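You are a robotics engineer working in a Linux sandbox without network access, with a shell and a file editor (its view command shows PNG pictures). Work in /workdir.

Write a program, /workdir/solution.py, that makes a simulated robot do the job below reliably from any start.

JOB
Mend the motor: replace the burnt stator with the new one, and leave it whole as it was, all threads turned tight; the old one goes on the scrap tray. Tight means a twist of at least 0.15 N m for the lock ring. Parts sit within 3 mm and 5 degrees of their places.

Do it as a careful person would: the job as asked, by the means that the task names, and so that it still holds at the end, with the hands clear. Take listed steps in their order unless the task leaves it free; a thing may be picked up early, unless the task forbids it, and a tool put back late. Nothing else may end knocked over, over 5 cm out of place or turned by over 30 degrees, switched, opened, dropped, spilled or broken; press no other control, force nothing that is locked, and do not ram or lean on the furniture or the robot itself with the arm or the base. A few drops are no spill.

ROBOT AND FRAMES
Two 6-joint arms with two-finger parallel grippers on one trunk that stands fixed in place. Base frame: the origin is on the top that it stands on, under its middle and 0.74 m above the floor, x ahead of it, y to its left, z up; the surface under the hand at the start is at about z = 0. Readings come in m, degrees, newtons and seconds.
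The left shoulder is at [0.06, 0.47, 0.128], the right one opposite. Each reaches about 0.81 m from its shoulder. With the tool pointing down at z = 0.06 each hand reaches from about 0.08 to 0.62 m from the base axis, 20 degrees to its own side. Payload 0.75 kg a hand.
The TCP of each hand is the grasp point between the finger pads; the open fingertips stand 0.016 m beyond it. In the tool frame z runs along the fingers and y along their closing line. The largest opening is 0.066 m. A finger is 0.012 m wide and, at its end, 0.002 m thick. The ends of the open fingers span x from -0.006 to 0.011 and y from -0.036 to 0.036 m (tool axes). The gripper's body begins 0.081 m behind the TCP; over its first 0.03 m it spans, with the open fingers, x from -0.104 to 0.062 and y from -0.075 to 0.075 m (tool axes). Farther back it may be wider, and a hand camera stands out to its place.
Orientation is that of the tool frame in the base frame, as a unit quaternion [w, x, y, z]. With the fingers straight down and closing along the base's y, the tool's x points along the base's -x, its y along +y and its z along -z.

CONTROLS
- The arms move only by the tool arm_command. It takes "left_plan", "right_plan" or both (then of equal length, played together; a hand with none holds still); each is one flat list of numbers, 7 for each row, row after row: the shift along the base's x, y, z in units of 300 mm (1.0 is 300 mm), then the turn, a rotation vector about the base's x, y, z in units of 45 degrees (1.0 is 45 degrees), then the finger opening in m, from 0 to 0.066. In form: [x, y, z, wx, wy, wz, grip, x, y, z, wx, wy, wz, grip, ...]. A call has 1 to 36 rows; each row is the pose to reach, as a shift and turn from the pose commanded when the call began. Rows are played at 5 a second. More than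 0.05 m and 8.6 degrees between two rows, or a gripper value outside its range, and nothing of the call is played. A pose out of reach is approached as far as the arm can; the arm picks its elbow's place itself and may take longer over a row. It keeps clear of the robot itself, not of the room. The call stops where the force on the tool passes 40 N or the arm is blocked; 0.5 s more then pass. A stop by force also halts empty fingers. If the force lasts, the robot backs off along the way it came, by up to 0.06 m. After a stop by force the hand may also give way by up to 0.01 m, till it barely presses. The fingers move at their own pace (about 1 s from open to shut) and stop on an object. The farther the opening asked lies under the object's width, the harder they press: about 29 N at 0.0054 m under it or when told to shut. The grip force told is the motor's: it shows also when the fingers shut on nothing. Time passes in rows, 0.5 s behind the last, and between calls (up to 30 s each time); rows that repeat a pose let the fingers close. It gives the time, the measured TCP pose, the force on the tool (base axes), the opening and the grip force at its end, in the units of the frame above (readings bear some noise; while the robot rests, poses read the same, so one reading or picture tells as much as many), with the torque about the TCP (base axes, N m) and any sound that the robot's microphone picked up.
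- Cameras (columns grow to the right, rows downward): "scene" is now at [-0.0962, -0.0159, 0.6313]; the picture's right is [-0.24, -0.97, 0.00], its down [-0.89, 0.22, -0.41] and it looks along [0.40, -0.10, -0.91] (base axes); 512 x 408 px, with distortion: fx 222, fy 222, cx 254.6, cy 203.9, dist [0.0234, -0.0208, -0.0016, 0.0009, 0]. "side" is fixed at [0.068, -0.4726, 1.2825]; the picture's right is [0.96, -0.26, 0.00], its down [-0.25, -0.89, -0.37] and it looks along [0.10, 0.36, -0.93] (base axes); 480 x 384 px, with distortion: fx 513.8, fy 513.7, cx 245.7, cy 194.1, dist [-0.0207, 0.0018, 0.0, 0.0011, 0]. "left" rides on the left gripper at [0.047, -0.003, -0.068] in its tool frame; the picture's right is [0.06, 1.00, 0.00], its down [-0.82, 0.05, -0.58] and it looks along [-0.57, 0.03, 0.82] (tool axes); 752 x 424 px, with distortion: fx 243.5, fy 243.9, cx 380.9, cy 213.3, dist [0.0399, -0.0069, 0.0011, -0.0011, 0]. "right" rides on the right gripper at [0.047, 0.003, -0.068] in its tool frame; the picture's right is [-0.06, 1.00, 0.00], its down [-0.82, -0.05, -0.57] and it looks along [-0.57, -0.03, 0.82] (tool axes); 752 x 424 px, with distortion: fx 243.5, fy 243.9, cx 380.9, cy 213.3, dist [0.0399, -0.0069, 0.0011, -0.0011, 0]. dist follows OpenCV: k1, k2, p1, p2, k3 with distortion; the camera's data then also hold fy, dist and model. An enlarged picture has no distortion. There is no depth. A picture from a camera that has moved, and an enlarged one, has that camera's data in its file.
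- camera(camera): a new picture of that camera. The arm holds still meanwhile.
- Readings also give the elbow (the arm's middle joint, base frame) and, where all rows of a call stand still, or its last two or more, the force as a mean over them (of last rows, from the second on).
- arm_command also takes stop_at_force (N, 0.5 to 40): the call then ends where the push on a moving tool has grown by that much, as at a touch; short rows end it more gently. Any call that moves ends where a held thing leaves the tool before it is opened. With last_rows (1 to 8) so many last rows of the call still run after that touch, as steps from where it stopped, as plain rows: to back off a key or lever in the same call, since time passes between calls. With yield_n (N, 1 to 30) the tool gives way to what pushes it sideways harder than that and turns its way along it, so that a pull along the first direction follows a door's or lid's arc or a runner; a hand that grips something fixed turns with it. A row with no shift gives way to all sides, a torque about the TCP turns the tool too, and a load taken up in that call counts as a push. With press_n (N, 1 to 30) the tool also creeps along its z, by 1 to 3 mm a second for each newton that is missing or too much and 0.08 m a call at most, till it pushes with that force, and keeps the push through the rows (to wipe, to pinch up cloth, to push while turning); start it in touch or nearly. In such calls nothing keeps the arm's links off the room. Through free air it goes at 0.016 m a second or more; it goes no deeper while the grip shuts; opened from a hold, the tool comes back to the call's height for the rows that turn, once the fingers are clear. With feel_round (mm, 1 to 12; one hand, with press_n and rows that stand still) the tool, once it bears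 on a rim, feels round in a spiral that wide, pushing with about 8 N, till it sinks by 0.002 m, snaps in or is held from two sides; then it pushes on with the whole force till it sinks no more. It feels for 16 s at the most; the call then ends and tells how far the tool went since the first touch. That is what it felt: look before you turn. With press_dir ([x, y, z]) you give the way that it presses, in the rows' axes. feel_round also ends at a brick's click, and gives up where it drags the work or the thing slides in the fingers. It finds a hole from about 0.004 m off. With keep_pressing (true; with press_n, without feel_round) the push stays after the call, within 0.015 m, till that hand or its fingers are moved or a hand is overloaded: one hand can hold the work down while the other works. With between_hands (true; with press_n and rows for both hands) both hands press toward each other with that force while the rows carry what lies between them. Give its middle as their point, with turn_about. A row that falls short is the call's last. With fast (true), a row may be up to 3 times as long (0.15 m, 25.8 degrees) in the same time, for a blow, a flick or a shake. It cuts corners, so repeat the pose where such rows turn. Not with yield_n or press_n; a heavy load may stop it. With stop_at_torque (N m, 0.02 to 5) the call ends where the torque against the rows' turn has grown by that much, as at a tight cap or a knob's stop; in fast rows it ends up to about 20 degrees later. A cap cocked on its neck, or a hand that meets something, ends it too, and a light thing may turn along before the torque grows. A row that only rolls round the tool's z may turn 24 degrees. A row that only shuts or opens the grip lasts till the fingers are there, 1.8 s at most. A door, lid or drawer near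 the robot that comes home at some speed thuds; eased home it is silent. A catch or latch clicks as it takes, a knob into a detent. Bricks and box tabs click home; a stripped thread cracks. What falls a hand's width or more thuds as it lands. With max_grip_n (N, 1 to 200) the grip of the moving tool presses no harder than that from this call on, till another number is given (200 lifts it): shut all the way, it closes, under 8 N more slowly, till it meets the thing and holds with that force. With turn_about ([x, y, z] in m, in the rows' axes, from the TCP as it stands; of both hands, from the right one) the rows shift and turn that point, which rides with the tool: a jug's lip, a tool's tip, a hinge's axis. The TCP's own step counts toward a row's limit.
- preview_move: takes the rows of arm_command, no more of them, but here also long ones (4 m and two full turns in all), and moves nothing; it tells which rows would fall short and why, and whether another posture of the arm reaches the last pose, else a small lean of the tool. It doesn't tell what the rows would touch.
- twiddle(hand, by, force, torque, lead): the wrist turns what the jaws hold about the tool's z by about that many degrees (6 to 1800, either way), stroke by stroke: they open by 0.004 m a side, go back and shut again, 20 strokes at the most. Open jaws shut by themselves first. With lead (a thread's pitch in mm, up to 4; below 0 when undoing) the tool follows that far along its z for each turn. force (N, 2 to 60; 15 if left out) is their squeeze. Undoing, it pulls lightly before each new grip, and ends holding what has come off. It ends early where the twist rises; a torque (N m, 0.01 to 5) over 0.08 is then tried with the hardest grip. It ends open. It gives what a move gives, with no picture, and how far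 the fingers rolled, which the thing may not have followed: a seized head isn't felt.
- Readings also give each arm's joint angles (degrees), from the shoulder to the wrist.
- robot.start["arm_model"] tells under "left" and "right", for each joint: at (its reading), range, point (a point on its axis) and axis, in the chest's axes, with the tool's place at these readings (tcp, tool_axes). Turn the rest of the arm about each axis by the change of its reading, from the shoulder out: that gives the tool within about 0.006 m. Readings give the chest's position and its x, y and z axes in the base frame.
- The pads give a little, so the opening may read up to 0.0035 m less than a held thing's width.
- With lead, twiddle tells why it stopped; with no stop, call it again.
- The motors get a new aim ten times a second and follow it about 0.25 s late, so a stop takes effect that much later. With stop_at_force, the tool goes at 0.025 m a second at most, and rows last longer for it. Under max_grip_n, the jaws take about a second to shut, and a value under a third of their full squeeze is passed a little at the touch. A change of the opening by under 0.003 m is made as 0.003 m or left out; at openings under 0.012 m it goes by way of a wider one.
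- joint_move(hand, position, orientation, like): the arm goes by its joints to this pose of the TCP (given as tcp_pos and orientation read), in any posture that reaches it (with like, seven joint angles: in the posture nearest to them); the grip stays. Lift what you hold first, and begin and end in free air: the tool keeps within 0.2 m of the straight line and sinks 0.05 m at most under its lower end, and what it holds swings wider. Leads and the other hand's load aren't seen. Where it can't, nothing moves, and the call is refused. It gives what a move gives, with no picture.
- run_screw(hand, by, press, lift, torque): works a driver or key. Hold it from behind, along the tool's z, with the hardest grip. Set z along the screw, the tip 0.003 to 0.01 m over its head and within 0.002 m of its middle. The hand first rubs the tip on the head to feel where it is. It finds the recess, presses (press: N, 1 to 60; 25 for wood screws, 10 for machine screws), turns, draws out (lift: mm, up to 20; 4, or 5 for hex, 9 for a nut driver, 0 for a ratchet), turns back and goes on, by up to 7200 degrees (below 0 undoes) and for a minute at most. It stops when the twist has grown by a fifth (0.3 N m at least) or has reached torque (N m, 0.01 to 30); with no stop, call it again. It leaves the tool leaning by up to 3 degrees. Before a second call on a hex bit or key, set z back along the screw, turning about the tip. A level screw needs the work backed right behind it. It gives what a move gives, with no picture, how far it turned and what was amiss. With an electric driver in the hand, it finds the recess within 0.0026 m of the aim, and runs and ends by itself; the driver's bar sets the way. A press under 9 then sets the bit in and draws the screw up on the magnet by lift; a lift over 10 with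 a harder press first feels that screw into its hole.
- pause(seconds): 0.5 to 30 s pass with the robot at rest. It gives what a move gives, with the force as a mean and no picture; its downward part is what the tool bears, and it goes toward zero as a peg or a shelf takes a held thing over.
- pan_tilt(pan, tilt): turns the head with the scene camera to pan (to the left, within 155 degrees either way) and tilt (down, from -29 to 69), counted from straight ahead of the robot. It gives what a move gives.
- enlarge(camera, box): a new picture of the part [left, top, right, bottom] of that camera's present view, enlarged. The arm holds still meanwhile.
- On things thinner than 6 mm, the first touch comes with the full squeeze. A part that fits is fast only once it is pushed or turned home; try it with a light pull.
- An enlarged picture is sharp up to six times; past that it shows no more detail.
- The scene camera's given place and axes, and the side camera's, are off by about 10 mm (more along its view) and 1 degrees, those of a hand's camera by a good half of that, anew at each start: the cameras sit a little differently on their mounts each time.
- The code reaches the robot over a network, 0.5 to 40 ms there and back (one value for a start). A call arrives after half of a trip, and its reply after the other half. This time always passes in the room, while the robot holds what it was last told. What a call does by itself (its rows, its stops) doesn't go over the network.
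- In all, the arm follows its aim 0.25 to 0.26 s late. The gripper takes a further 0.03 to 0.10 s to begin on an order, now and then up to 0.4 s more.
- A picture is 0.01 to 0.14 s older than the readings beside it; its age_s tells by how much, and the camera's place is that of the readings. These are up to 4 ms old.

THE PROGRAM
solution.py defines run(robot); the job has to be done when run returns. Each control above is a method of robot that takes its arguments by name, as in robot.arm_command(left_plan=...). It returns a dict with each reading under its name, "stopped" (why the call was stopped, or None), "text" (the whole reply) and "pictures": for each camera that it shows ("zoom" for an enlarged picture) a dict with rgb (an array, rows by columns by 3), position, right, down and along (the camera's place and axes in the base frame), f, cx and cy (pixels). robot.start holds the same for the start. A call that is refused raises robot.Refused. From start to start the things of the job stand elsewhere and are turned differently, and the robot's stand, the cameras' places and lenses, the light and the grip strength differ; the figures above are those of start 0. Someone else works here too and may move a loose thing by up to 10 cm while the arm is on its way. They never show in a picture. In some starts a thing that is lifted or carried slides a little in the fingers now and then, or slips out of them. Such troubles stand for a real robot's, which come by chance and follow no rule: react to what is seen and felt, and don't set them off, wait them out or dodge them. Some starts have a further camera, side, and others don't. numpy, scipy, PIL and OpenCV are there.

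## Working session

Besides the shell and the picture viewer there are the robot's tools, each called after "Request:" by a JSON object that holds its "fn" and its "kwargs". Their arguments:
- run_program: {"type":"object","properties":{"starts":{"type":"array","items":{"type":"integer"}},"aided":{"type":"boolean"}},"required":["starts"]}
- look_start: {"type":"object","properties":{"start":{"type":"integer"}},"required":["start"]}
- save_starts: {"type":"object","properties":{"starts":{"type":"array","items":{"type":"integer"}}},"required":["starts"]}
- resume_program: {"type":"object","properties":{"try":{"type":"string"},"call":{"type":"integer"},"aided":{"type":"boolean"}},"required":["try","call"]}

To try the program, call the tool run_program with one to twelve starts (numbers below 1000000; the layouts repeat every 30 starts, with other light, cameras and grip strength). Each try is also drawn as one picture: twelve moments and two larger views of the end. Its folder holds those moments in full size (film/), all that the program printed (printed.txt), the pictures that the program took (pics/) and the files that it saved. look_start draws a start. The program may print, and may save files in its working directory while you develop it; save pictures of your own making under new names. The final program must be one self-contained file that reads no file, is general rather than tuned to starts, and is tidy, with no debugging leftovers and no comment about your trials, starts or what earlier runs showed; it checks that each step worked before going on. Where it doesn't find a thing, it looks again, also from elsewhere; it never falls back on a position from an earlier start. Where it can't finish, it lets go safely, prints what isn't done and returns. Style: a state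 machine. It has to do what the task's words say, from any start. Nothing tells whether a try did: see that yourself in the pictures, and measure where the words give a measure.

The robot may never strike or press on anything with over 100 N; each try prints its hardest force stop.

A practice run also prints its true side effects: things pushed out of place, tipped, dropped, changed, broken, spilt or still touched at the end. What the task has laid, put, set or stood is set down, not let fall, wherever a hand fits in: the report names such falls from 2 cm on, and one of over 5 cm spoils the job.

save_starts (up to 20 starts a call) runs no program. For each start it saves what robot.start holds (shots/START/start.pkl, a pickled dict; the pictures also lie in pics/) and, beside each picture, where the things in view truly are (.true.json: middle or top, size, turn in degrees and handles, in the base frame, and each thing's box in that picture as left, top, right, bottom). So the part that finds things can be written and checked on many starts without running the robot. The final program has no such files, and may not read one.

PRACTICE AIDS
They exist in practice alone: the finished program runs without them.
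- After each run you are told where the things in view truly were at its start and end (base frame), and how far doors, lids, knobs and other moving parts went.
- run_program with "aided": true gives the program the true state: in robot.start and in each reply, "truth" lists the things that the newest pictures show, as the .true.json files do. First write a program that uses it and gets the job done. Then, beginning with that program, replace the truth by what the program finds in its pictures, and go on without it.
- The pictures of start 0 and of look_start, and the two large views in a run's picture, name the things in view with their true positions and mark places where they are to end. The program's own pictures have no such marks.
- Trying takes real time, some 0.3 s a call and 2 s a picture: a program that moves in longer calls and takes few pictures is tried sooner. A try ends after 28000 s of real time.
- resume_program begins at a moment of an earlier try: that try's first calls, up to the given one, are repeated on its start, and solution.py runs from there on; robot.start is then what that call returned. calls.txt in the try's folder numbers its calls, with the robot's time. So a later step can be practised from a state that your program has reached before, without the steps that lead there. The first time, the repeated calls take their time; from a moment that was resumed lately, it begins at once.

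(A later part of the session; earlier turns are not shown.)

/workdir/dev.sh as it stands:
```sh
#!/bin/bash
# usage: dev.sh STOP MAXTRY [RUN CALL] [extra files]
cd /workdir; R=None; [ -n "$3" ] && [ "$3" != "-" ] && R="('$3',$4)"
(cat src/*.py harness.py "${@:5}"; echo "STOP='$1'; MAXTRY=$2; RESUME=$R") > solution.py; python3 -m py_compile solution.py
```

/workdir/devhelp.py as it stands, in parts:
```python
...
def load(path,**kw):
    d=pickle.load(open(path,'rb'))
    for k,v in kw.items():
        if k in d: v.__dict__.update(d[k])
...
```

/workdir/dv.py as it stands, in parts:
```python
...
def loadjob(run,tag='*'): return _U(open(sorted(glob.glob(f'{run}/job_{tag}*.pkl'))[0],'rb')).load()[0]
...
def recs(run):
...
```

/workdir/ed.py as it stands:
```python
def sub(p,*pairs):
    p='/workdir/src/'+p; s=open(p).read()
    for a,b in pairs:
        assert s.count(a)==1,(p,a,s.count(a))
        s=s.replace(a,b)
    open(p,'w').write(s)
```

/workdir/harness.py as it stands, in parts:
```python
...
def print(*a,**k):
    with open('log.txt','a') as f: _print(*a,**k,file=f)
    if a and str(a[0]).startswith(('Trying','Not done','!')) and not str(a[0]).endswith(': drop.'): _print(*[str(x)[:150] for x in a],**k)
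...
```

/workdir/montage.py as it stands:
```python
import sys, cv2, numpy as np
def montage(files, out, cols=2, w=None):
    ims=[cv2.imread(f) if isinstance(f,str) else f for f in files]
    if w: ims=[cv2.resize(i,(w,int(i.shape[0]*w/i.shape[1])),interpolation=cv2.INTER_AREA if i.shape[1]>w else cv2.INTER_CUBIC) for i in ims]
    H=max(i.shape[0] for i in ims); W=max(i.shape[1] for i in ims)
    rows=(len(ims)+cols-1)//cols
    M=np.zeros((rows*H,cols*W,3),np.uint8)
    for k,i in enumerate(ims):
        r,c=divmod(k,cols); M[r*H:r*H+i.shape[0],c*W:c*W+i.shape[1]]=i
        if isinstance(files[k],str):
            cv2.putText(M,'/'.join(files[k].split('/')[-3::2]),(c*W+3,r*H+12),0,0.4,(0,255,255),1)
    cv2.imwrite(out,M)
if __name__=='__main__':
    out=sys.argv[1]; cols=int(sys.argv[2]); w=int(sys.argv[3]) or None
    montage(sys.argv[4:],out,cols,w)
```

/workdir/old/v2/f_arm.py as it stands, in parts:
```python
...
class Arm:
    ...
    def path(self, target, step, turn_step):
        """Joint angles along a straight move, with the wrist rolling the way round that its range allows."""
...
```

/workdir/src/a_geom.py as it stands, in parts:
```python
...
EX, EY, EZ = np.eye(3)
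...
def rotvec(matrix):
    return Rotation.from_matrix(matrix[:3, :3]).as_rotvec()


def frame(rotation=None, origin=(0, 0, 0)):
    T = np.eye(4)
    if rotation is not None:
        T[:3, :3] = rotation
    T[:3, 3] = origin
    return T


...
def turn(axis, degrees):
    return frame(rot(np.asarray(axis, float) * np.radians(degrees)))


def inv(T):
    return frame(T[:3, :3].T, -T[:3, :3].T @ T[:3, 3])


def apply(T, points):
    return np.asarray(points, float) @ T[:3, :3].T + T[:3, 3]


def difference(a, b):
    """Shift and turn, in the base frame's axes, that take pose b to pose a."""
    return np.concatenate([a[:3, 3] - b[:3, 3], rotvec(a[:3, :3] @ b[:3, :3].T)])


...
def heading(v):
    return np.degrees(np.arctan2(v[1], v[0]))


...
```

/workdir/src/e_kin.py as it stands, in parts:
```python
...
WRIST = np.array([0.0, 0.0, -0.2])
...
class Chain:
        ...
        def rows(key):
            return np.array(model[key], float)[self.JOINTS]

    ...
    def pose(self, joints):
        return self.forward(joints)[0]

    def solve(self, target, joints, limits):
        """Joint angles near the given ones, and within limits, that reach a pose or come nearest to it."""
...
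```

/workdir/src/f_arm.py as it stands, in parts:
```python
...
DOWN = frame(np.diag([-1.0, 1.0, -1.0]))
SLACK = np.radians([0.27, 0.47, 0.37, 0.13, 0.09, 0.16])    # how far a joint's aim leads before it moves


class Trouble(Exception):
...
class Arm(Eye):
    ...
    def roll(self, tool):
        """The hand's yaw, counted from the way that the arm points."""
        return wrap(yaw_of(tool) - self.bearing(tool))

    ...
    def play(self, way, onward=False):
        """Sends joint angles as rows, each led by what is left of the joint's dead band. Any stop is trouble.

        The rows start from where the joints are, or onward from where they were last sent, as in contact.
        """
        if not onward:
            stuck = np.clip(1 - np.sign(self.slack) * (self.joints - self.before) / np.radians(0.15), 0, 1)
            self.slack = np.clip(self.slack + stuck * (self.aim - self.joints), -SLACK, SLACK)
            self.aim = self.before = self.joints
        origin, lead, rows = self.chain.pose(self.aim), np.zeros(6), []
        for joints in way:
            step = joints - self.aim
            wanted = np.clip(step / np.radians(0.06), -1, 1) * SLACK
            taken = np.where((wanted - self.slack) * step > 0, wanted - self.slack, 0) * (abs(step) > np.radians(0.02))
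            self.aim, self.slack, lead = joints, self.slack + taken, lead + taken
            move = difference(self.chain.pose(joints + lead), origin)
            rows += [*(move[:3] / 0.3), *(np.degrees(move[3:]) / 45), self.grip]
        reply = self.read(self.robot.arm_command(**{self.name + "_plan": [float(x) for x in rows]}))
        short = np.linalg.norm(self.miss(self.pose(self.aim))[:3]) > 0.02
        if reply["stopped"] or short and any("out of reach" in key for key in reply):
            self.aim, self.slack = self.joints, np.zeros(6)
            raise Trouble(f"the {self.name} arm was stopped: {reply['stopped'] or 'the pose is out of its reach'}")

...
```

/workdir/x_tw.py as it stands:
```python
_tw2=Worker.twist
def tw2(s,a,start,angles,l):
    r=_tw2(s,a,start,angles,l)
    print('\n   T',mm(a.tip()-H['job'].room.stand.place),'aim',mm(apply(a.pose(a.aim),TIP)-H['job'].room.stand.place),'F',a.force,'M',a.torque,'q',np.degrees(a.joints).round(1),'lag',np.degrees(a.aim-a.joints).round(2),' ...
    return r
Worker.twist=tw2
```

Request:
{"fn": "run_program", "kwargs": {"starts": [6011,6013,6003,6005], "aided": true}}

```text
start 6011: the program ran to its end; ended at 648 s after 518 calls; force stops 0; side effects: none; picture: runs/072_start6011/film.png
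truly, at the start (base frame, m): thrust stand middle [0.285, -0.005, 0.043], turned -140.0 degrees; new stator middle [0.352, 0.252, 0.012], turned -65.0 degrees; lock ring middle [0.285, -0.005, 0.08], turned -140.0 degrees; propeller rotor middle [0.285, -0.005, 0.087], turned -140.0 degrees; wire guard middle [0.285, -0.005, 0.085], turned -140.0 degrees; scrap tray top [0.278, -0.267, 0.004], turned -51.0 degrees; spares tray middle [0.352, 0.252, 0.007], turned -65.0 degrees; scrap tray middle [0.278, -0.267, 0.014], turned -51.0 degrees; motor leaflet middle [0.554, -0.074, 0.133], turned -89.0 degrees
truly, at the end (base frame, m): thrust stand middle [0.285, -0.004, 0.043], turned -140.0 degrees; new stator middle [0.284, -0.005, 0.069], turned -19.0 degrees; lock ring middle [0.285, -0.004, 0.08], turned 30.0 degrees; propeller rotor middle [0.489, 0.487, 0.027], turned -86.0 degrees; wire guard middle [0.441, -0.45, 0.073], turned 139.0 degrees; burnt stator middle [0.281, -0.268, 0.012], turned -166.0 degrees; scrap tray top [0.278, -0.267, 0.004], turned -51.0 degrees; motor leaflet middle [0.554, -0.074, 0.133], turned -89.0 degrees; spares tray middle [0.352, 0.252, 0.007], turned -65.0 degrees; scrap tray middle [0.278, -0.267, 0.014], turned -51.0 degrees
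!== ROTOR_ON call 518 t=647.6 real 674s cpu 46s

start 6013: the program ran to its end; ended at 676 s after 531 calls; force stops 0; side effects: none; picture: runs/072_start6013/film.png
truly, at the start (base frame, m): thrust stand middle [0.306, -0.054, 0.043], turned -102.0 degrees; new stator middle [0.343, 0.178, 0.012], turned -109.0 degrees; lock ring middle [0.306, -0.054, 0.08], turned -102.0 degrees; propeller rotor middle [0.306, -0.054, 0.087], turned -102.0 degrees; wire guard middle [0.306, -0.054, 0.085], turned -102.0 degrees; burnt stator middle [0.306, -0.054, 0.069], turned -102.0 degrees; scrap tray top [0.288, -0.309, 0.004], turned -73.0 degrees; motor leaflet middle [0.558, -0.029, 0.133], turned -87.0 degrees; spares tray middle [0.343, 0.178, 0.007], turned -109.0 degrees; scrap tray middle [0.288, -0.309, 0.014], turned -73.0 degrees
truly, at the end (base frame, m): thrust stand middle [0.306, -0.054, 0.043], turned -102.0 degrees; new stator middle [0.306, -0.054, 0.069], turned -131.0 degrees; lock ring middle [0.306, -0.054, 0.08], turned 77.0 degrees; propeller rotor middle [0.18, -0.2, 0.027], turned 6.0 degrees; wire guard middle [0.503, -0.484, 0.073], turned -139.0 degrees; burnt stator middle [0.292, -0.313, 0.012], turned -135.0 degrees; scrap tray top [0.288, -0.309, 0.004], turned -73.0 degrees; motor leaflet middle [0.558, -0.029, 0.133], turned -87.0 degrees; spares tray middle [0.343, 0.178, 0.007], turned -109.0 degrees; scrap tray middle [0.288, -0.309, 0.014], turned -73.0 degrees
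!== ROTOR_ON call 531 t=675.8 real 689s cpu 48s

start 6003: the program ran to its end; ended at 704 s after 548 calls; force stops 0; side effects: none; picture: runs/072_start6003/film.png
truly, at the start (base frame, m): thrust stand middle [0.198, 0.006, 0.043], turned -94.0 degrees; new stator middle [0.184, 0.227, 0.012], turned -78.0 degrees; propeller rotor middle [0.198, 0.006, 0.087], turned -94.0 degrees; wire guard middle [0.198, 0.006, 0.085], turned -94.0 degrees; scrap tray top [0.219, -0.198, 0.004], turned -89.0 degrees; motor leaflet middle [0.458, 0.126, 0.133], turned -89.0 degrees; scrap tray middle [0.219, -0.198, 0.014], turned -89.0 degrees; spares tray middle [0.184, 0.227, 0.007], turned -78.0 degrees
truly, at the end (base frame, m): thrust stand middle [0.197, 0.006, 0.043], turned -94.0 degrees; new stator middle [0.197, 0.005, 0.069], turned -94.0 degrees; lock ring middle [0.197, 0.006, 0.08], turned 43.0 degrees; propeller rotor middle [0.362, 0.539, 0.027], turned -79.0 degrees; wire guard middle [0.41, -0.382, 0.073], turned 147.0 degrees; burnt stator middle [0.224, -0.197, 0.012], turned -166.0 degrees; scrap tray top [0.219, -0.198, 0.004], turned -89.0 degrees; scrap tray middle [0.219, -0.198, 0.014], turned -89.0 degrees; spares tray middle [0.184, 0.227, 0.007], turned -78.0 degrees; motor leaflet middle [0.458, 0.126, 0.133], turned -89.0 degrees
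!== ROTOR_ON call 548 t=704.2 real 722s cpu 51s

start 6005: the program ran to its end; ended at 672 s after 506 calls; force stops 0; side effects: none; picture: runs/072_start6005/film.png
truly, at the start (base frame, m): thrust stand middle [0.194, -0.05, 0.043], turned -103.0 degrees; new stator middle [0.226, 0.239, 0.012], turned -58.0 degrees; lock ring middle [0.194, -0.05, 0.08], turned -103.0 degrees; propeller rotor middle [0.194, -0.05, 0.087], turned -103.0 degrees; wire guard middle [0.194, -0.05, 0.085], turned -103.0 degrees; scrap tray top [0.217, -0.336, 0.004], turned -71.0 degrees; motor leaflet middle [0.465, -0.042, 0.133], turned -82.0 degrees; spares tray middle [0.226, 0.239, 0.007], turned -58.0 degrees; scrap tray middle [0.217, -0.336, 0.014], turned -71.0 degrees
truly, at the end (base frame, m): thrust stand middle [0.194, -0.05, 0.043], turned -103.0 degrees; new stator middle [0.194, -0.05, 0.069], turned -74.0 degrees; lock ring middle [0.194, -0.05, 0.08], turned 146.0 degrees; propeller rotor middle [0.171, -0.226, 0.027], turned 12.0 degrees; wire guard middle [0.377, -0.527, 0.073], turned 123.0 degrees; burnt stator middle [0.219, -0.338, 0.012], turned -72.0 degrees; scrap tray top [0.217, -0.336, 0.004], turned -71.0 degrees; motor leaflet middle [0.465, -0.042, 0.133], turned -82.0 degrees; scrap tray middle [0.217, -0.336, 0.014], turned -71.0 degrees; spares tray middle [0.226, 0.239, 0.007], turned -58.0 degrees
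Trying to take the guard off: the right arm was stopped: stopped in row 4 (right hand): the held thing left the tool; the commanded pose is now the me
!== ROTOR_ON call 506 t=671.6 real 689s cpu 49s
```

```bash
cd /workdir && cat > t_x.py <<'EOF'
from dv import *
A=[]
for run in sorted(glob.glob('runs/072*')):
    L=pickle.load(open(run+'/cmd.pkl','rb')); job=loadjob(run,'*ROTOR_ON')
    for h in ('left','right'):
        a=getattr(job,h); rows=[]
        for l in L:
            if l['h']!=h: continue
            if l['odd']: print('odd',run,l['call']); break
            w=apply(l['M'],WRIST)-a.chain.shoulder; b=heading(w)
            d=np.degrees(rotvec(l['M']@inv(l['C']))); d=turn(EZ,-b)[:3,:3]@d
            p=turn(EZ,-b)[:3,:3]@(l['M']-l['C'])[:3,3]*1000
            rows.append([l['call'],np.hypot(*w[:2]),w[2],a.roll(l['M']),*d,*p,l['state'] in('TIGHTEN','RING_OFF')])
        R=np.array(rows); A.append(R)
        print(run,h,len(R))
        for k in np.array_split(np.arange(len(R)),6): print('   call %4.0f r %.2f z %.2f'%tuple(R[k,:3].mean(0)),'rot',R[k,4:7].mean(0).round(2),R[k,4:7].std(0).round(2),'pos',R[k,7:10].mean(0).round(1),R[k,7:10].std(0).round(1))
pickle.dump(A,open('v/A.pkl','wb'))
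EOF
python3 t_x.py; grep -h "stopped" runs/072_start6005/log.txt | head -3 | cut -c1-400
```

```text
runs/072_start6003 left 373
   call   93 r 0.44 z 0.19 rot [-0.09  1.17  0.06] [0.78 1.3  0.33] pos [-2.2  0.3 -2.2] [2.1 1.4 5.7]
   call  171 r 0.42 z 0.16 rot [ 0.24  1.54 -0.19] [0.89 1.54 0.35] pos [-2.6  0.2 -3.8] [1.9 1.5 7.1]
   call  289 r 0.39 z 0.15 rot [-0.73  1.09 -0.16] [0.19 1.3  0.27] pos [-2.6  0.7  1.4] [2.  1.1 5.3]
   call  365 r 0.49 z 0.18 rot [-0.06  1.18  0.12] [0.9  1.08 0.37] pos [-2.4  0.6 -4.6] [1.8 1.4 4.6]
   call  431 r 0.49 z 0.17 rot [0.2  0.59 0.11] [1.01 1.24 0.32] pos [-1.2 -0.4 -1.3] [2.1 1.3 3. ]
   call  496 r 0.49 z 0.17 rot [-0.06  1.73  0.09] [0.97 1.14 0.31] pos [-2.9 -0.1 -2.4] [2.  1.3 3.4]
runs/072_start6003 right 67
   call   23 r 0.42 z 0.27 rot [1.03 1.36 0.16] [0.18 0.96 0.49] pos [-1.1 -0.4  0.6] [2.1 2.  4.2]
   call   41 r 0.35 z 0.23 rot [0.91 1.33 0.6 ] [0.22 1.45 0.17] pos [-3.1  1.2 -0.6] [1.4 1.3 7.3]
   call   53 r 0.28 z 0.22 rot [0.9  0.44 0.55] [0.19 0.77 0.14] pos [-3.3  1.2  2.4] [1.3 0.4 5.3]
   call  210 r 0.46 z 0.18 rot [ 1.11  1.76 -0.04] [0.18 0.66 0.32] pos [-3.9 -1.1 -0.5] [1.6 2.6 3.5]
   call  223 r 0.39 z 0.16 rot [1.07 1.34 0.28] [0.15 1.59 0.28] pos [-4.   2.3 -0.9] [1.8 0.9 8. ]
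   call  237 r 0.28 z 0.13 rot [1.09 0.   0.2 ] [0.1  0.72 0.12] pos [-4.6  1.5  5.4] [2.5 1.5 3.9]
runs/072_start6005 left 44
   call  151 r 0.34 z 0.28 rot [-1.06  1.17 -0.01] [0.16 0.59 0.2 ] pos [-1.9  0.1  4.5] [2.6 1.9 2.9]
   call  249 r 0.36 z 0.14 rot [-1.09  2.16 -0.13] [0.04 0.87 0.21] pos [-4.3  2.2  2. ] [2.3 0.6 8.1]
   call  262 r 0.52 z 0.18 rot [-1.06  1.6   0.05] [0.24 0.17 0.17] pos [-3.4  2.   3.8] [0.3 0.6 1.8]
   call  270 r 0.52 z 0.17 rot [-0.96  1.5   0.08] [0.12 0.02 0.08] pos [-3.2  1.4  5.7] [0.3 0.3 0.6]
   call  277 r 0.52 z 0.15 rot [-0.96  1.46  0.15] [0.06 0.08 0.08] pos [-3.3  1.4  6. ] [0.3 0.1 1.3]
   call  285 r 0.46 z 0.20 rot [-1.12  2.44 -0.24] [0.28 1.1  0.29] pos [-5.1  1.1 -3.3] [1.4 0.9 8.3]
odd runs/072_start6005 36
runs/072_start6005 right 16
   call    7 r 0.31 z 0.38 rot [ 0.65  1.08 -0.1 ] [0.12 0.45 0.24] pos [ 0.3 -1.  -0.7] [2.1 1.2 0.2]
   call   20 r 0.39 z 0.30 rot [ 0.94 -0.26 -0.3 ] [0.18 0.2  0.04] pos [-2.1  0.3  2.6] [0.2 0.1 0.3]
   call   24 r 0.40 z 0.26 rot [ 1.    2.   -0.16] [0.11 0.1  0.26] pos [-1.3 -1.1 -5.1] [2.5 2.  1.1]
   call   29 r 0.40 z 0.22 rot [0.91 1.1  0.23] [0.09 0.46 0.16] pos [-2.9 -1.3  0.3] [2.2 1.  2.9]
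   call   32 r 0.40 z 0.21 rot [0.73 1.68 0.45] [0.   0.04 0.1 ] pos [-5.   1.3 -3.3] [0.4 0.  0.2]
   call   34 r 0.40 z 0.22 rot [0.85 2.21 0.68] [0.11 0.57 0.33] pos [-4.4  1.6 -8.4] [0.1 0.1 5.2]
runs/072_start6011 left 365
   call   86 r 0.47 z 0.18 rot [-0.33  1.15 -0.2 ] [0.87 1.32 0.33] pos [-2.8  0.5 -3.4] [1.7 2.  6.2]
   call  167 r 0.44 z 0.15 rot [ 0.22  1.38 -0.21] [0.99 1.48 0.34] pos [-2.7  0.4 -3.5] [1.9 1.9 7.8]
   call  274 r 0.49 z 0.17 rot [-0.73  0.44 -0.22] [0.48 0.76 0.29] pos [-2.4  0.5 -1.1] [1.3 2.2 6. ]
   call  348 r 0.53 z 0.18 rot [ 0.2   1.39 -0.01] [0.99 1.25 0.4 ] pos [-2.1 -0.7 -4.7] [1.3 1.7 4.8]
   call  412 r 0.53 z 0.17 rot [-0.04  1.19  0.33] [1.06 1.23 0.29] pos [-1.7  1.  -3. ] [2.  2.  4.1]
   call  475 r 0.53 z 0.17 rot [0.23 1.69 0.25] [0.96 1.32 0.37] pos [-1.5  0.5 -4.2] [1.4 1.8 4.2]
runs/072_start6011 right 55
   call   18 r 0.41 z 0.30 rot [1.19 1.36 0.16] [0.14 0.58 0.34] pos [-0.8 -1.1 -4.2] [2.2 1.7 4.4]
   call   35 r 0.37 z 0.23 rot [0.98 0.93 0.4 ] [0.14 0.87 0.22] pos [-3.5 -0.9 -0.9] [1.2 1.7 5.9]
   call   45 r 0.32 z 0.21 rot [1.01 0.59 0.55] [0.13 0.85 0.26] pos [-3.5  0.6  0.8] [1.5 0.3 5.1]
   call  158 r 0.42 z 0.22 rot [1.14 0.98 0.42] [0.16 0.58 0.29] pos [-2.6  0.6 -2.4] [1.3 1.7 5.3]
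   call  200 r 0.32 z 0.15 rot [1.1  0.52 0.47] [0.07 1.04 0.24] pos [-3.3  0.7  0.9] [1.3 1.  9.2]
   call  212 r 0.27 z 0.13 rot [1.25 0.58 0.42] [0.13 0.68 0.16] pos [-5.2  0.2  2.5] [2.3 0.9 4. ]
runs/072_start6013 left 44
   call  145 r 0.36 z 0.25 rot [-1.13  0.33 -0.3 ] [0.25 0.88 0.54] pos [-1.7  1.3  4.3] [1.8 1.3 3.4]
   call  240 r 0.40 z 0.13 rot [-1.03  0.24 -0.68] [0.12 0.84 0.14] pos [-5.  -1.5  1. ] [2.4 1.5 7.2]
   call  252 r 0.52 z 0.17 rot [-1.13  0.14 -0.79] [0.1  0.19 0.39] pos [-3.1 -3.4  3.1] [0.5 0.1 0.6]
   call  260 r 0.52 z 0.16 rot [-1.16 -0.27 -0.36] [0.11 0.13 0.2 ] pos [-2.6 -2.4  4.4] [0.1 0.2 1. ]
   call  267 r 0.52 z 0.15 rot [-1.07 -0.23 -0.6 ] [0.03 0.07 0.07] pos [-2.5 -2.3  5.6] [0.2 0.1 0.7]
   call  275 r 0.46 z 0.20 rot [-1.1   0.94 -0.37] [0.09 0.86 0.18] pos [-4.2 -1.1 -4.7] [2.5 1.8 9.5]
runs/072_start6013 right 376
   call   57 r 0.39 z 0.21 rot [0.64 0.68 0.09] [0.62 0.68 0.33] pos [-2.6 -0.5 -1.5] [2.1 1.9 6.1]
   call  134 r 0.49 z 0.17 rot [-0.55  2.09 -0.19] [0.81 1.16 0.43] pos [-3.  -0.1 -6.9] [1.6 1.6 4.6]
   call  230 r 0.33 z 0.14 rot [0.44 0.17 0.02] [0.61 0.91 0.3 ] pos [-2.5 -0.5  1.7] [2.1 1.6 5.2]
   call  346 r 0.49 z 0.18 rot [0.21 1.67 0.18] [0.83 1.04 0.47] pos [-2.7 -1.6 -5.6] [1.7 1.7 4.7]
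   call  412 r 0.49 z 0.17 rot [0.18 1.82 0.41] [0.81 1.01 0.34] pos [-3.3 -0.7 -3.9] [1.3 1.3 3.5]
   call  477 r 0.49 z 0.17 rot [-0.17  1.33  0.31] [0.79 1.03 0.4 ] pos [-1.6 -1.1 -1.8] [1.5 1.3 3.3]
      [36] stopped in row 4 (right hand): the held thing left the tool; the commanded pose is now the measured one None
Trying to take the guard off: the right arm was stopped: stopped in row 4 (right hand): the held thing left the tool; the commanded pose is now the measured one.
```

```bash
cd /workdir && cat > t_x.py <<'EOF'
from dv import *
X=[];Y=[]
for run in sorted(glob.glob('runs/072*')):
    L=pickle.load(open(run+'/cmd.pkl','rb')); job=loadjob(run,'*ROTOR_ON')
    st=pickle.load(open('shots/%d/start.pkl'%(int(run.split('start')[1])%30),'rb')) if os.path.exists('shots/%d/start.pkl'%(int(run.split('start')[1])%30)) else None
    for h in ('left','right'):
        a=getattr(job,h); rows=[]
        S=a.chain.pose(a.chain.home)
        E=inv(frame(S[:3,:3]))@DOWN
        Ls=[l for l in L if l['h']==h]
        k=next((i for i,l in enumerate(Ls) if l['odd']),len(Ls)); Ls=Ls[:k]
        D=[]
        for l in Ls:
            C=l['C']@E
            q=a.chain.solve(C,l['aim'],a.chain.range+np.array([-.3,.3]))
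            w=apply(l['M'],WRIST)-a.chain.shoulder; b=heading(w)
            A=a.chain.pose(l['aim']+l['slack'])
            d=turn(EZ,-b)[:3,:3]@np.degrees(rotvec(A@inv(C)))
            D.append(np.r_[np.hypot(*w[:2]),np.degrees(q-l['aim']-l['slack']),d])
        D=np.array(D); print(run,h,len(D),'home tilt',np.degrees(rotvec(E)).round(2),'\n   mean',D.mean(0).round(2),'\n   sd  ',D.std(0).round(2)); X.append(D)
X=np.concatenate(X)
for lo in np.arange(.22,.56,.04):
    m=(X[:,0]>lo)&(X[:,0]<=lo+.04)
    if m.sum(): print(round(lo,2),m.sum(),X[m].mean(0).round(2),X[m][:,7:].std(0).round(2))
EOF
python3 t_x.py
```

```text
runs/072_start6003 left 373 home tilt [ 0.99 -0.83 -0.22] 
   mean [ 0.45  0.02 -0.08 -0.51  0.05 -0.18  0.33  0.04  0.77 -0.35] 
   sd   [0.08 0.45 0.9  1.43 0.89 1.8  0.65 0.87 1.16 0.25]
runs/072_start6003 right 67 home tilt [-0.93 -0.67  0.42] 
   mean [ 0.36  0.06  0.04  0.18 -0.09 -1.49  0.3   0.03  1.24  0.34] 
   sd   [0.09 0.46 0.67 0.53 0.58 0.48 0.58 0.48 0.46 0.21]
runs/072_start6005 left 44 home tilt [ 1.18 -0.63 -0.48] 
   mean [ 0.45  0.02 -0.01  0.16  0.22 -1.53  0.16  0.14  1.35 -0.42] 
   sd   [0.11 0.48 0.71 0.85 0.63 0.71 0.57 0.58 0.42 0.15]
runs/072_start6005 right 16 home tilt [-0.87 -0.77  0.23] 
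   mean [ 0.38 -0.22 -0.51  0.3   0.36 -0.96 -0.2  -0.29  1.19  0.2 ] 
   sd   [0.03 0.35 0.18 0.36 0.53 0.26 0.25 0.51 0.4  0.17]
runs/072_start6011 left 365 home tilt [ 0.89 -0.75 -0.15] 
   mean [ 0.5   0.01  0.02 -0.85  0.04  0.11  0.32  0.06  0.74 -0.33] 
   sd   [0.07 0.39 1.18 2.1  1.01 2.24 0.53 0.99 1.28 0.18]
runs/072_start6011 right 55 home tilt [-0.97 -0.55  0.36] 
   mean [ 0.35  0.17 -0.11  0.09 -0.22 -1.38  0.71  0.02  1.41  0.4 ] 
   sd   [0.09 0.39 0.62 0.36 0.42 0.38 0.48 0.35 0.39 0.22]
runs/072_start6013 left 44 home tilt [ 1.05 -0.75 -0.4 ] 
   mean [ 0.46  0.14 -0.13  0.2  -0.57 -1.49  0.83 -0.22  1.48 -0.35] 
   sd   [0.09 0.28 0.53 0.51 0.49 0.37 0.61 0.32 0.4  0.27]
runs/072_start6013 right 376 home tilt [-0.83 -0.66  0.4 ] 
   mean [ 0.45  0.09 -0.04 -0.69 -0.06 -0.04  0.57  0.06  0.8   0.46] 
   sd   [0.08 0.47 0.98 1.62 0.94 1.96 0.68 0.93 1.27 0.22]
0.22 59 [ 0.24  0.16  0.35  0.03 -0.1  -1.22  0.49 -0.17  0.85  0.03] [0.69 0.62 0.35]
0.26 105 [ 0.28  0.05  0.46 -0.08  0.   -1.43  0.33  0.09  1.06  0.13] [0.58 0.47 0.35]
0.3 80 [ 0.32  0.16  0.05  0.21 -0.07 -1.18  0.64 -0.    0.95  0.11] [0.77 0.51 0.39]
0.34 40 [ 0.36  0.05 -0.35  0.12  0.04 -1.27  0.4  -0.07  1.51  0.06] [0.3  0.38 0.31]
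0.38 34 [ 0.4   0.   -0.3   0.05 -0.1  -0.97  0.31 -0.16  1.27 -0.02] [0.31 0.26 0.31]
0.42 31 [ 0.45 -0.13 -0.66  0.61 -0.04 -1.44  0.2   0.03  1.48  0.34] [0.26 0.44 0.32]
0.46 565 [ 0.49  0.04 -0.27 -0.43 -0.   -0.25  0.45  0.07  0.96  0.02] [0.95 1.15 0.49]
0.5 394 [ 0.52  0.02 -0.   -0.88  0.01  0.17  0.37  0.06  0.73 -0.24] [0.95 1.34 0.34]
0.54 32 [ 0.54  0.1   2.25 -5.31 -0.09  4.79  0.28 -0.12 -1.72 -0.41] [1.04 0.53 0.12]
```

```bash
cd /workdir && cat > t_e.py <<'EOF'
from ed import sub
sub('f_arm.py',
("""# how far a joint's aim leads before it moves
""","""# how far a joint's aim leads before it moves
DROOP = np.radians([0.0, 0.0, 0.0, 0.0, -1.3, 0.0])         # how far, besides, it lies off for the hand's weight
"""),
("origin, lead, rows = self.chain.pose(self.aim), np.zeros(6), []","origin, rows = self.chain.pose(self.aim + self.slack + DROOP), []"),
("""            self.aim, self.slack, lead = joints, self.slack + taken, lead + taken
            move = difference(self.chain.pose(joints + lead), origin)
""","""            self.aim, self.slack = joints, self.slack + taken
            move = difference(self.chain.pose(self.aim + self.slack + DROOP), origin)
"""))
EOF
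python3 t_e.py; ./dev.sh ROTOR_ON 1 070_start6011 315 x_tw.py
```

```text
(no output)
```

Request:
{"fn": "resume_program", "kwargs": {"try": "070_start6011", "call": 315, "aided": true}}

```text
start 6011: the program ran to its end; ended at 618 s after 179 calls; force stops 0; side effects: none; picture: runs/073_start6011/film.png
truly, at the start (base frame, m): thrust stand middle [0.285, -0.005, 0.043], turned -140.0 degrees; new stator middle [0.352, 0.252, 0.012], turned -65.0 degrees; lock ring middle [0.285, -0.005, 0.08], turned -140.0 degrees; propeller rotor middle [0.285, -0.005, 0.087], turned -140.0 degrees; wire guard middle [0.285, -0.005, 0.085], turned -140.0 degrees; scrap tray top [0.278, -0.267, 0.004], turned -51.0 degrees; spares tray middle [0.352, 0.252, 0.007], turned -65.0 degrees; scrap tray middle [0.278, -0.267, 0.014], turned -51.0 degrees; motor leaflet middle [0.554, -0.074, 0.133], turned -89.0 degrees
truly, at the end (base frame, m): thrust stand middle [0.285, -0.005, 0.043], turned -140.0 degrees; new stator middle [0.285, -0.005, 0.068], turned -111.0 degrees; lock ring middle [0.285, -0.005, 0.08], turned 111.0 degrees; propeller rotor middle [0.491, 0.488, 0.027], turned -86.0 degrees; wire guard middle [0.443, -0.449, 0.073], turned 138.0 degrees; burnt stator middle [0.283, -0.268, 0.012], turned 180.0 degrees; scrap tray top [0.278, -0.267, 0.004], turned -51.0 degrees; motor leaflet middle [0.554, -0.074, 0.133], turned -89.0 degrees; spares tray middle [0.352, 0.252, 0.007], turned -65.0 degrees; scrap tray middle [0.278, -0.267, 0.014], turned -51.0 degrees
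!== ROTOR_ON call 494 t=618.3 real 221s cpu 3s
```

```bash
cd /workdir && grep -E "^   T|grip:|release" runs/073_start6011/log.txt | awk 'NR%3==1 || !/^   T/' | sed -E 's/ M \[[^]]*\]//; s/slack.*ring/ring/' | cut -c1-220 | head -70
```

```text
  [330] grip: 137 tilt 0 w 0.024 hold [ 0.6 -0.2 -2.6] l tip=[295.3   3.   79.9] roll=150 lean=[ 0.1 -0.1] F=[  4.7 -10.6   0.5] w=0.0221 part=[295.5   2.4  80. ] lean 0.0 yaw -49.9
   T [ 0.1 -0.  80.2] aim [ 0.1  0.6 78.3] F [-1.5  3.3  0.2] q [ 65.5  36.9  60.5  -2.8  82.2 124.9] lag [-0.01  0.26 -0.1  -0.06  0.21 -0.61] ring [0.285, -0.005, 0.084]
   T [ 0.5 -0.1 80.7] aim [ 0.4  0.5 78.2] F [-2.6  3.1  0.5] q [65.3 37.3 59.6 -2.6 82.8 94.8] lag [ 0.11  0.13  0.24 -0.3  -0.17 -0.55] ring [0.285, -0.005, 0.085]
   T [ 0.8 -1.1 79.7] aim [ 0.6  0.2 78.2] F [-1.   0.2 -0.1] q [65.3 37.9 58.8 -2.4 83.  64.9] lag [ 0.17 -0.09  0.45 -0.53 -0.17 -0.6 ] ring [0.285, -0.005, 0.083]
   T [ 0.7 -1.6 79.7] aim [ 0.6 -0.1 78.1] F [-2.6  5.8  0.3] q [65.4 38.1 58.3 -2.4 83.1 35. ] lag [ 0.16 -0.09  0.46 -0.55 -0.15 -0.61] ring [0.285, -0.005, 0.083]
   T [ 0.5 -2.  79.7] aim [ 0.5 -0.4 78. ] F [ 0.7 -2.1  1.9] q [65.6 38.7 57.3 -2.4 84.   4.9] lag [ 0.13 -0.58  1.37 -0.5  -1.06 -0.35] ring [0.285, -0.005, 0.083]
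   T [-0.3 -2.3 79.6] aim [ 0.2 -0.6 77.9] F [ 2.1 -6.1 -0.6] q [ 65.9  38.6  57.6  -2.6  83.8 -24.8] lag [-0.02 -0.5   1.2  -0.28 -0.92 -0.51] ring [0.285, -0.005, 0.083]
   T [-0.9 -1.9 79.5] aim [-0.1 -0.6 77.8] F [  3.5 -10.   -0.1] q [ 66.1  38.3  58.1  -2.7  83.7 -54.5] lag [-0.08 -0.46  1.15 -0.11 -1.   -0.73] ring [0.285, -0.005, 0.083]
   T [-1.3 -1.6 79.2] aim [-0.4 -0.5 77.7] F [  4.  -10.3   0.7] q [ 66.2  38.1  58.5  -2.9  83.7 -84.2] lag [-0.19 -0.6   1.34  0.11 -1.25 -0.98] ring [0.285, -0.005, 0.083]
   T [-1.5 -1.  79.4] aim [-0.6 -0.2 77.7] F [ 5.  -9.9  1.3] q [  66.2   37.5   59.6   -3.    83.1 -114.3] lag [-0.23 -0.31  0.88  0.25 -0.88 -0.9 ] ring [0.285, -0.005, 0.083]
   T [-1.2 -0.4 79.2] aim [-0.6  0.1 77.6] F [  3.5 -11.    2.9] q [  66.1   36.9   60.6   -3.1   82.4 -144.6] lag [-0.23 -0.    0.31  0.35 -0.33 -0.69] ring [0.285, -0.005, 0.083]
  [362] release: l tip=[294.2   2.   79.2] roll=-149 lean=[-0.2  0.1] F=[  3.5 -11.    2.9] w=0.0221 part=[294.9   1.9  79.3] lean 0.3 yaw 10.5
  [375] grip: 76 tilt 0 w 0.024 hold [ 1.5 -0.2  0.7] l tip=[295.4   3.9  82.6] roll=150 lean=[ 0.5 -0.3] F=[-3.4  8.2 -0.1] w=0.0221 part=[295.5   2.4  79.4] lean 0.0 yaw 10.5
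   T [ 0.5  1.4 82.5] aim [ 0.2  1.5 81.1] F [-1.5  2.1  1.2] q [ 65.5  37.   59.9  -2.9  83.4 143.9] lag [-0.02  0.13  0.04  0.13 -0.02 -0.2 ] ring [0.285, -0.005, 0.083]
   T [ 1.6  0.8 82.4] aim [ 0.9  1.2 81. ] F [-3.8  6.   0.4] q [ 65.4  37.3  59.4  -3.1  83.4 113.9] lag [ 0.04  0.25 -0.17  0.04  0.32 -0.21] ring [0.285, -0.005, 0.083]
   T [ 2.5 -0.1 82.2] aim [ 1.3  0.6 80.9] F [-1.3  0.8 -0.6] q [65.4 37.8 58.4 -3.2 83.7 83.8] lag [ 0.13  0.09  0.1  -0.11  0.17 -0.02] ring [0.285, -0.005, 0.083]
   T [ 2.5 -1.6 82.3] aim [ 1.5 -0.2 80.8] F [ 0.7 -0.8  2. ] q [65.6 38.1 58.  -3.4 83.5 54.2] lag [ 0.07  0.11  0.09 -0.09  0.33 -0.26] ring [0.285, -0.005, 0.083]
   T [ 1.8 -2.9 82.2] aim [ 1.2 -0.9 80.7] F [-2.7  6.9 -0.7] q [65.9 38.3 57.6 -3.4 83.5 24.4] lag [ 0.   -0.07  0.41 -0.08  0.1  -0.28] ring [0.285, -0.005, 0.083]
   T [ 0.9 -3.5 82. ] aim [ 0.6 -1.3 80.6] F [ 2.9 -8.4 -1.1] q [66.1 37.9 58.3 -3.3 82.7 -5.6] lag [-0.05  0.15  0.01 -0.06  0.51 -0.1 ] ring [0.285, -0.005, 0.082]
   T [-0.6 -3.5 81.9] aim [-0.1 -1.5 80.6] F [  5.  -11.9   1.9] q [ 66.3  37.7  58.8  -3.1  82.5 -35.4] lag [-0.12  0.08  0.11 -0.05  0.28 -0.23] ring [0.285, -0.005, 0.082]
   T [-1.9 -2.9 81.9] aim [-0.9 -1.2 80.5] F [ 2.3 -5.2 -2. ] q [ 66.4  37.2  59.6  -2.9  82.2 -65.4] lag [-0.19  0.12  0.06  0.04  0.2  -0.24] ring [0.285, -0.005, 0.082]
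   T [-2.5 -1.9 81.7] aim [-1.3 -0.6 80.4] F [ 2.7 -5.4 -0.8] q [ 66.3  36.9  60.2  -2.6  82.2 -95.5] lag [-0.17  0.06  0.14 -0.   -0.01 -0.22] ring [0.285, -0.005, 0.082]
   T [-2.7 -0.5 81.9] aim [-1.5  0.2 80.3] F [ 4.5 -9.8  2.6] q [  66.2   36.4   61.    -2.6   82.  -125.3] lag [-0.22  0.29 -0.22  0.17  0.22 -0.6 ] ring [0.285, -0.005, 0.082]
  [407] release: l tip=[293.2   2.7  81.5] roll=-150 lean=[ 0.5 -0.1] F=[ 2.4 -4.6 -1. ] w=0.0221 part=[294.6   2.   78.3] lean 0.2 yaw 70.8
  [415] grip: 16 tilt 0 w 0.024 hold [ 0.5 -0.1 -2.7] l tip=[295.4   2.9  78.6] roll=150 lean=[-0.  0.] F=[ 1.7 -3.7  4.8] w=0.0221 part=[295.5   2.4  78.8] lean 0.0 yaw 70.8
   T [ 0.5  0.4 78.5] aim [ 0.1  0.5 77.1] F [-1.1  1.5  3. ] q [ 65.6  36.8  61.   -3.   81.9 134.8] lag [ 0.01  0.17 -0.04  0.05  0.07 -0.81] ring [0.285, -0.005, 0.082]
   T [ 1.2 -0.  78.3] aim [ 0.3  0.4 77. ] F [-4.1  6.2 -0.3] q [ 65.5  37.2  60.4  -3.1  82.  104.8] lag [ 0.    0.17 -0.05  0.15  0.22 -0.9 ] ring [0.285, -0.005, 0.082]
   T [ 1.6 -0.6 78.1] aim [ 0.5  0.2 76.9] F [-4.8  7.5  0.1] q [65.4 37.6 59.7 -2.9 82.2 74.6] lag [ 0.09  0.15 -0.04 -0.05  0.31 -0.72] ring [0.285, -0.005, 0.082]
   T [ 1.3 -1.8 78.3] aim [ 0.5 -0.1 76.8] F [-4.   5.1 -0.8] q [65.5 38.2 58.6 -2.7 82.8 44.7] lag [ 0.09 -0.09  0.44 -0.24  0.   -0.71] ring [0.285, -0.005, 0.082]
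   T [ 0.9 -2.4 78.2] aim [ 0.4 -0.3 76.7] F [-1.6  0.6  1.7] q [65.7 38.5 58.  -2.8 83.2 14.7] lag [ 0.01 -0.22  0.68 -0.14 -0.19 -0.56] ring [0.285, -0.005, 0.082]
   T [ 0.3 -2.6 77.9] aim [ 0.2 -0.5 76.7] F [ 1.9 -4.8  6. ] q [ 65.9  38.5  58.   -2.8  83.2 -15.3] lag [-0.02 -0.23  0.66 -0.17 -0.19 -0.37] ring [0.285, -0.005, 0.082]
   T [-0.7 -2.6 78. ] aim [-0.1 -0.5 76.6] F [ 1.6 -4.   1. ] q [ 66.2  38.4  58.2  -2.9  83.3 -45. ] lag [-0.12 -0.3   0.81 -0.09 -0.46 -0.54] ring [0.285, -0.005, 0.081]
   T [-1.3 -2.1 77.8] aim [-0.3 -0.4 76.5] F [ 1.5 -4.8 -1. ] q [ 66.3  37.8  59.4  -3.   82.6 -74.9] lag [-0.16 -0.01  0.28 -0.03 -0.03 -0.53] ring [0.285, -0.005, 0.081]
   T [-1.5 -1.3 77.6] aim [-0.5 -0.2 76.4] F [ 2.9 -8.8  4.1] q [  66.4   37.5   60.    -3.2   82.5 -104.6] lag [-0.21 -0.09  0.39  0.15 -0.28 -0.81] ring [0.285, -0.005, 0.081]
   T [-1.3 -0.5 77.7] aim [-0.5  0.1 76.3] F [ 1.4 -5.4  2.1] q [  66.3   37.2   60.5   -3.3   82.4 -134.6] lag [-0.21 -0.14  0.51  0.25 -0.51 -0.92] ring [0.285, -0.005, 0.081]
  [447] release: l tip=[293.9   2.2  77.4] roll=-149 lean=[-0.3  0.1] F=[ 1.6 -6.2  3. ] w=0.0221 part=[294.5   2.   77.5] lean 0.3 yaw 131.2
  [455] grip: -45 tilt 0 w 0.024 hold [ 0.5  0.  -2.6] l tip=[295.5   2.9  77.8] roll=150 lean=[-0.   0.1] F=[ 0.7 -3.6  4. ] w=0.0221 part=[295.5   2.4  77.9] lean 0.0 yaw 131.2
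   T [ 0.6  0.2 77.5] aim [ 0.3  0.4 76.2] F [-2.1  3.   0.1] q [ 65.5  36.8  61.1  -2.9  81.5 124. ] lag [ 0.    0.32 -0.31  0.03  0.38 -0.24] ring [0.285, -0.005, 0.081]
   T [ 1.1 -0.3 77.5] aim [ 0.5  0.2 76.1] F [-2.7  2.2  0.3] q [65.4 37.6 59.7 -2.7 82.5 93.9] lag [ 0.09 -0.08  0.41 -0.14 -0.26 -0.21] ring [0.285, -0.005, 0.081]
   T [ 1.2 -1.1 77.4] aim [ 0.5 -0.1 76. ] F [-2.1  0.5  2.1] q [65.4 38.1 58.8 -2.5 82.9 63.8] lag [ 0.15 -0.18  0.58 -0.34 -0.32 -0.09] ring [0.285, -0.005, 0.081]
   T [ 1.2 -1.8 77.3] aim [ 0.4 -0.3 76. ] F [-1.5  2.9 -0.3] q [65.5 38.4 58.3 -2.6 83.  34.1] lag [ 0.12 -0.17  0.56 -0.28 -0.16 -0.23] ring [0.285, -0.005, 0.081]
   T [ 0.7 -2.  77.2] aim [ 0.2 -0.5 75.9] F [-1.6  3.2  0.9] q [65.8 38.8 57.7 -2.8 83.5  4.2] lag [ 0.03 -0.38  0.92 -0.12 -0.56 -0.14] ring [0.285, -0.005, 0.081]
   T [-0.1 -2.2 77.1] aim [-0.1 -0.5 75.8] F [  3.3 -10.    1.2] q [ 66.1  38.8  57.7  -3.   83.7 -25.4] lag [-0.09 -0.52  1.18  0.03 -0.82 -0.37] ring [0.285, -0.005, 0.081]
   T [-0.6 -2.1 77.1] aim [-0.3 -0.4 75.7] F [  3.5 -10.6   2.4] q [ 66.3  38.5  58.2  -3.1  83.5 -55.3] lag [-0.15 -0.52  1.2   0.09 -0.89 -0.34] ring [0.285, -0.005, 0.081]
   T [-1.2 -1.4 76.9] aim [-0.5 -0.2 75.6] F [  5.6 -10.6   0.8] q [ 66.5  37.9  59.4  -3.4  82.8 -85.1] lag [-0.28 -0.27  0.73  0.37 -0.58 -0.46] ring [0.285, -0.005, 0.081]
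   T [-1.1 -1.  76.8] aim [-0.5  0.1 75.5] F [  3.7 -10.    1.6] q [  66.4   37.4   60.2   -3.4   82.4 -114.9] lag [-0.25 -0.23  0.66  0.36 -0.54 -0.71] ring [0.285, -0.005, 0.08]
   T [-1.1 -0.6 77. ] aim [-0.5  0.2 75.5] F [ 4.  -8.8  2.7] q [  66.4   37.1   60.7   -3.5   82.  -123.9] lag [-0.28 -0.03  0.32  0.46 -0.26 -0.75] ring [0.285, -0.005, 0.08]
   T [-1.1 -0.5 77. ] aim [-0.5  0.2 75.5] F [-0.4 -0.7 -2.3] q [  66.3   37.    60.9   -3.4   81.9 -132.8] lag [-0.25 -0.01  0.3   0.38 -0.24 -0.88] ring [0.285, -0.005, 0.08]
  [492] release: l tip=[294.5   2.   77.1] roll=-143 lean=[-0.2  0.5] F=[ 1.7 -3.6 -2.5] w=0.0223 part=[295.    1.7  77.2] lean 0.5 yaw -162.3
```

```bash
cd /workdir && cat > t_x.py <<'EOF'
from dv import *
ims=[]
for run,call in (('runs/070_start6001',232),('runs/070_start6011',368)):
    l=[l for l in recs(run) if l['call']==call][-1]; print(l['tag'],l['files'])
    for f in l['files']: ims.append(cv2.imread(f))
cv2.imwrite('v/a.png',np.vstack([np.hstack(ims[:2]),np.hstack(ims[2:])]))
EOF
python3 t_x.py
```

```text
stand ['runs/070_start6001/pics/267_right.png', 'runs/070_start6001/pics/268_zoom.png']
locate ['runs/070_start6011/pics/409_left.png', 'runs/070_start6011/pics/410_zoom.png']Traceback (most recent call last):
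  File "/workdir/t_x.py", line 6, in <module>
    cv2.imwrite('v/a.png',np.vstack([np.hstack(ims[:2]),np.hstack(ims[2:])]))
                                     ~~~~~~~~~^^^^^^^^^
    return _nx.concatenate(arrs, 1, dtype=dtype, casting=casting)
           ~~~~~~~~~~~~~~~^^^^^^^^^^^^^^^^^^^^^^^^^^^^^^^^^^^^^^^
ValueError: all the input array dimensions except for the concatenation axis must match exactly, but along dimension 0, the array at index 0 has size 424 and the array at index 1 has size 421
```

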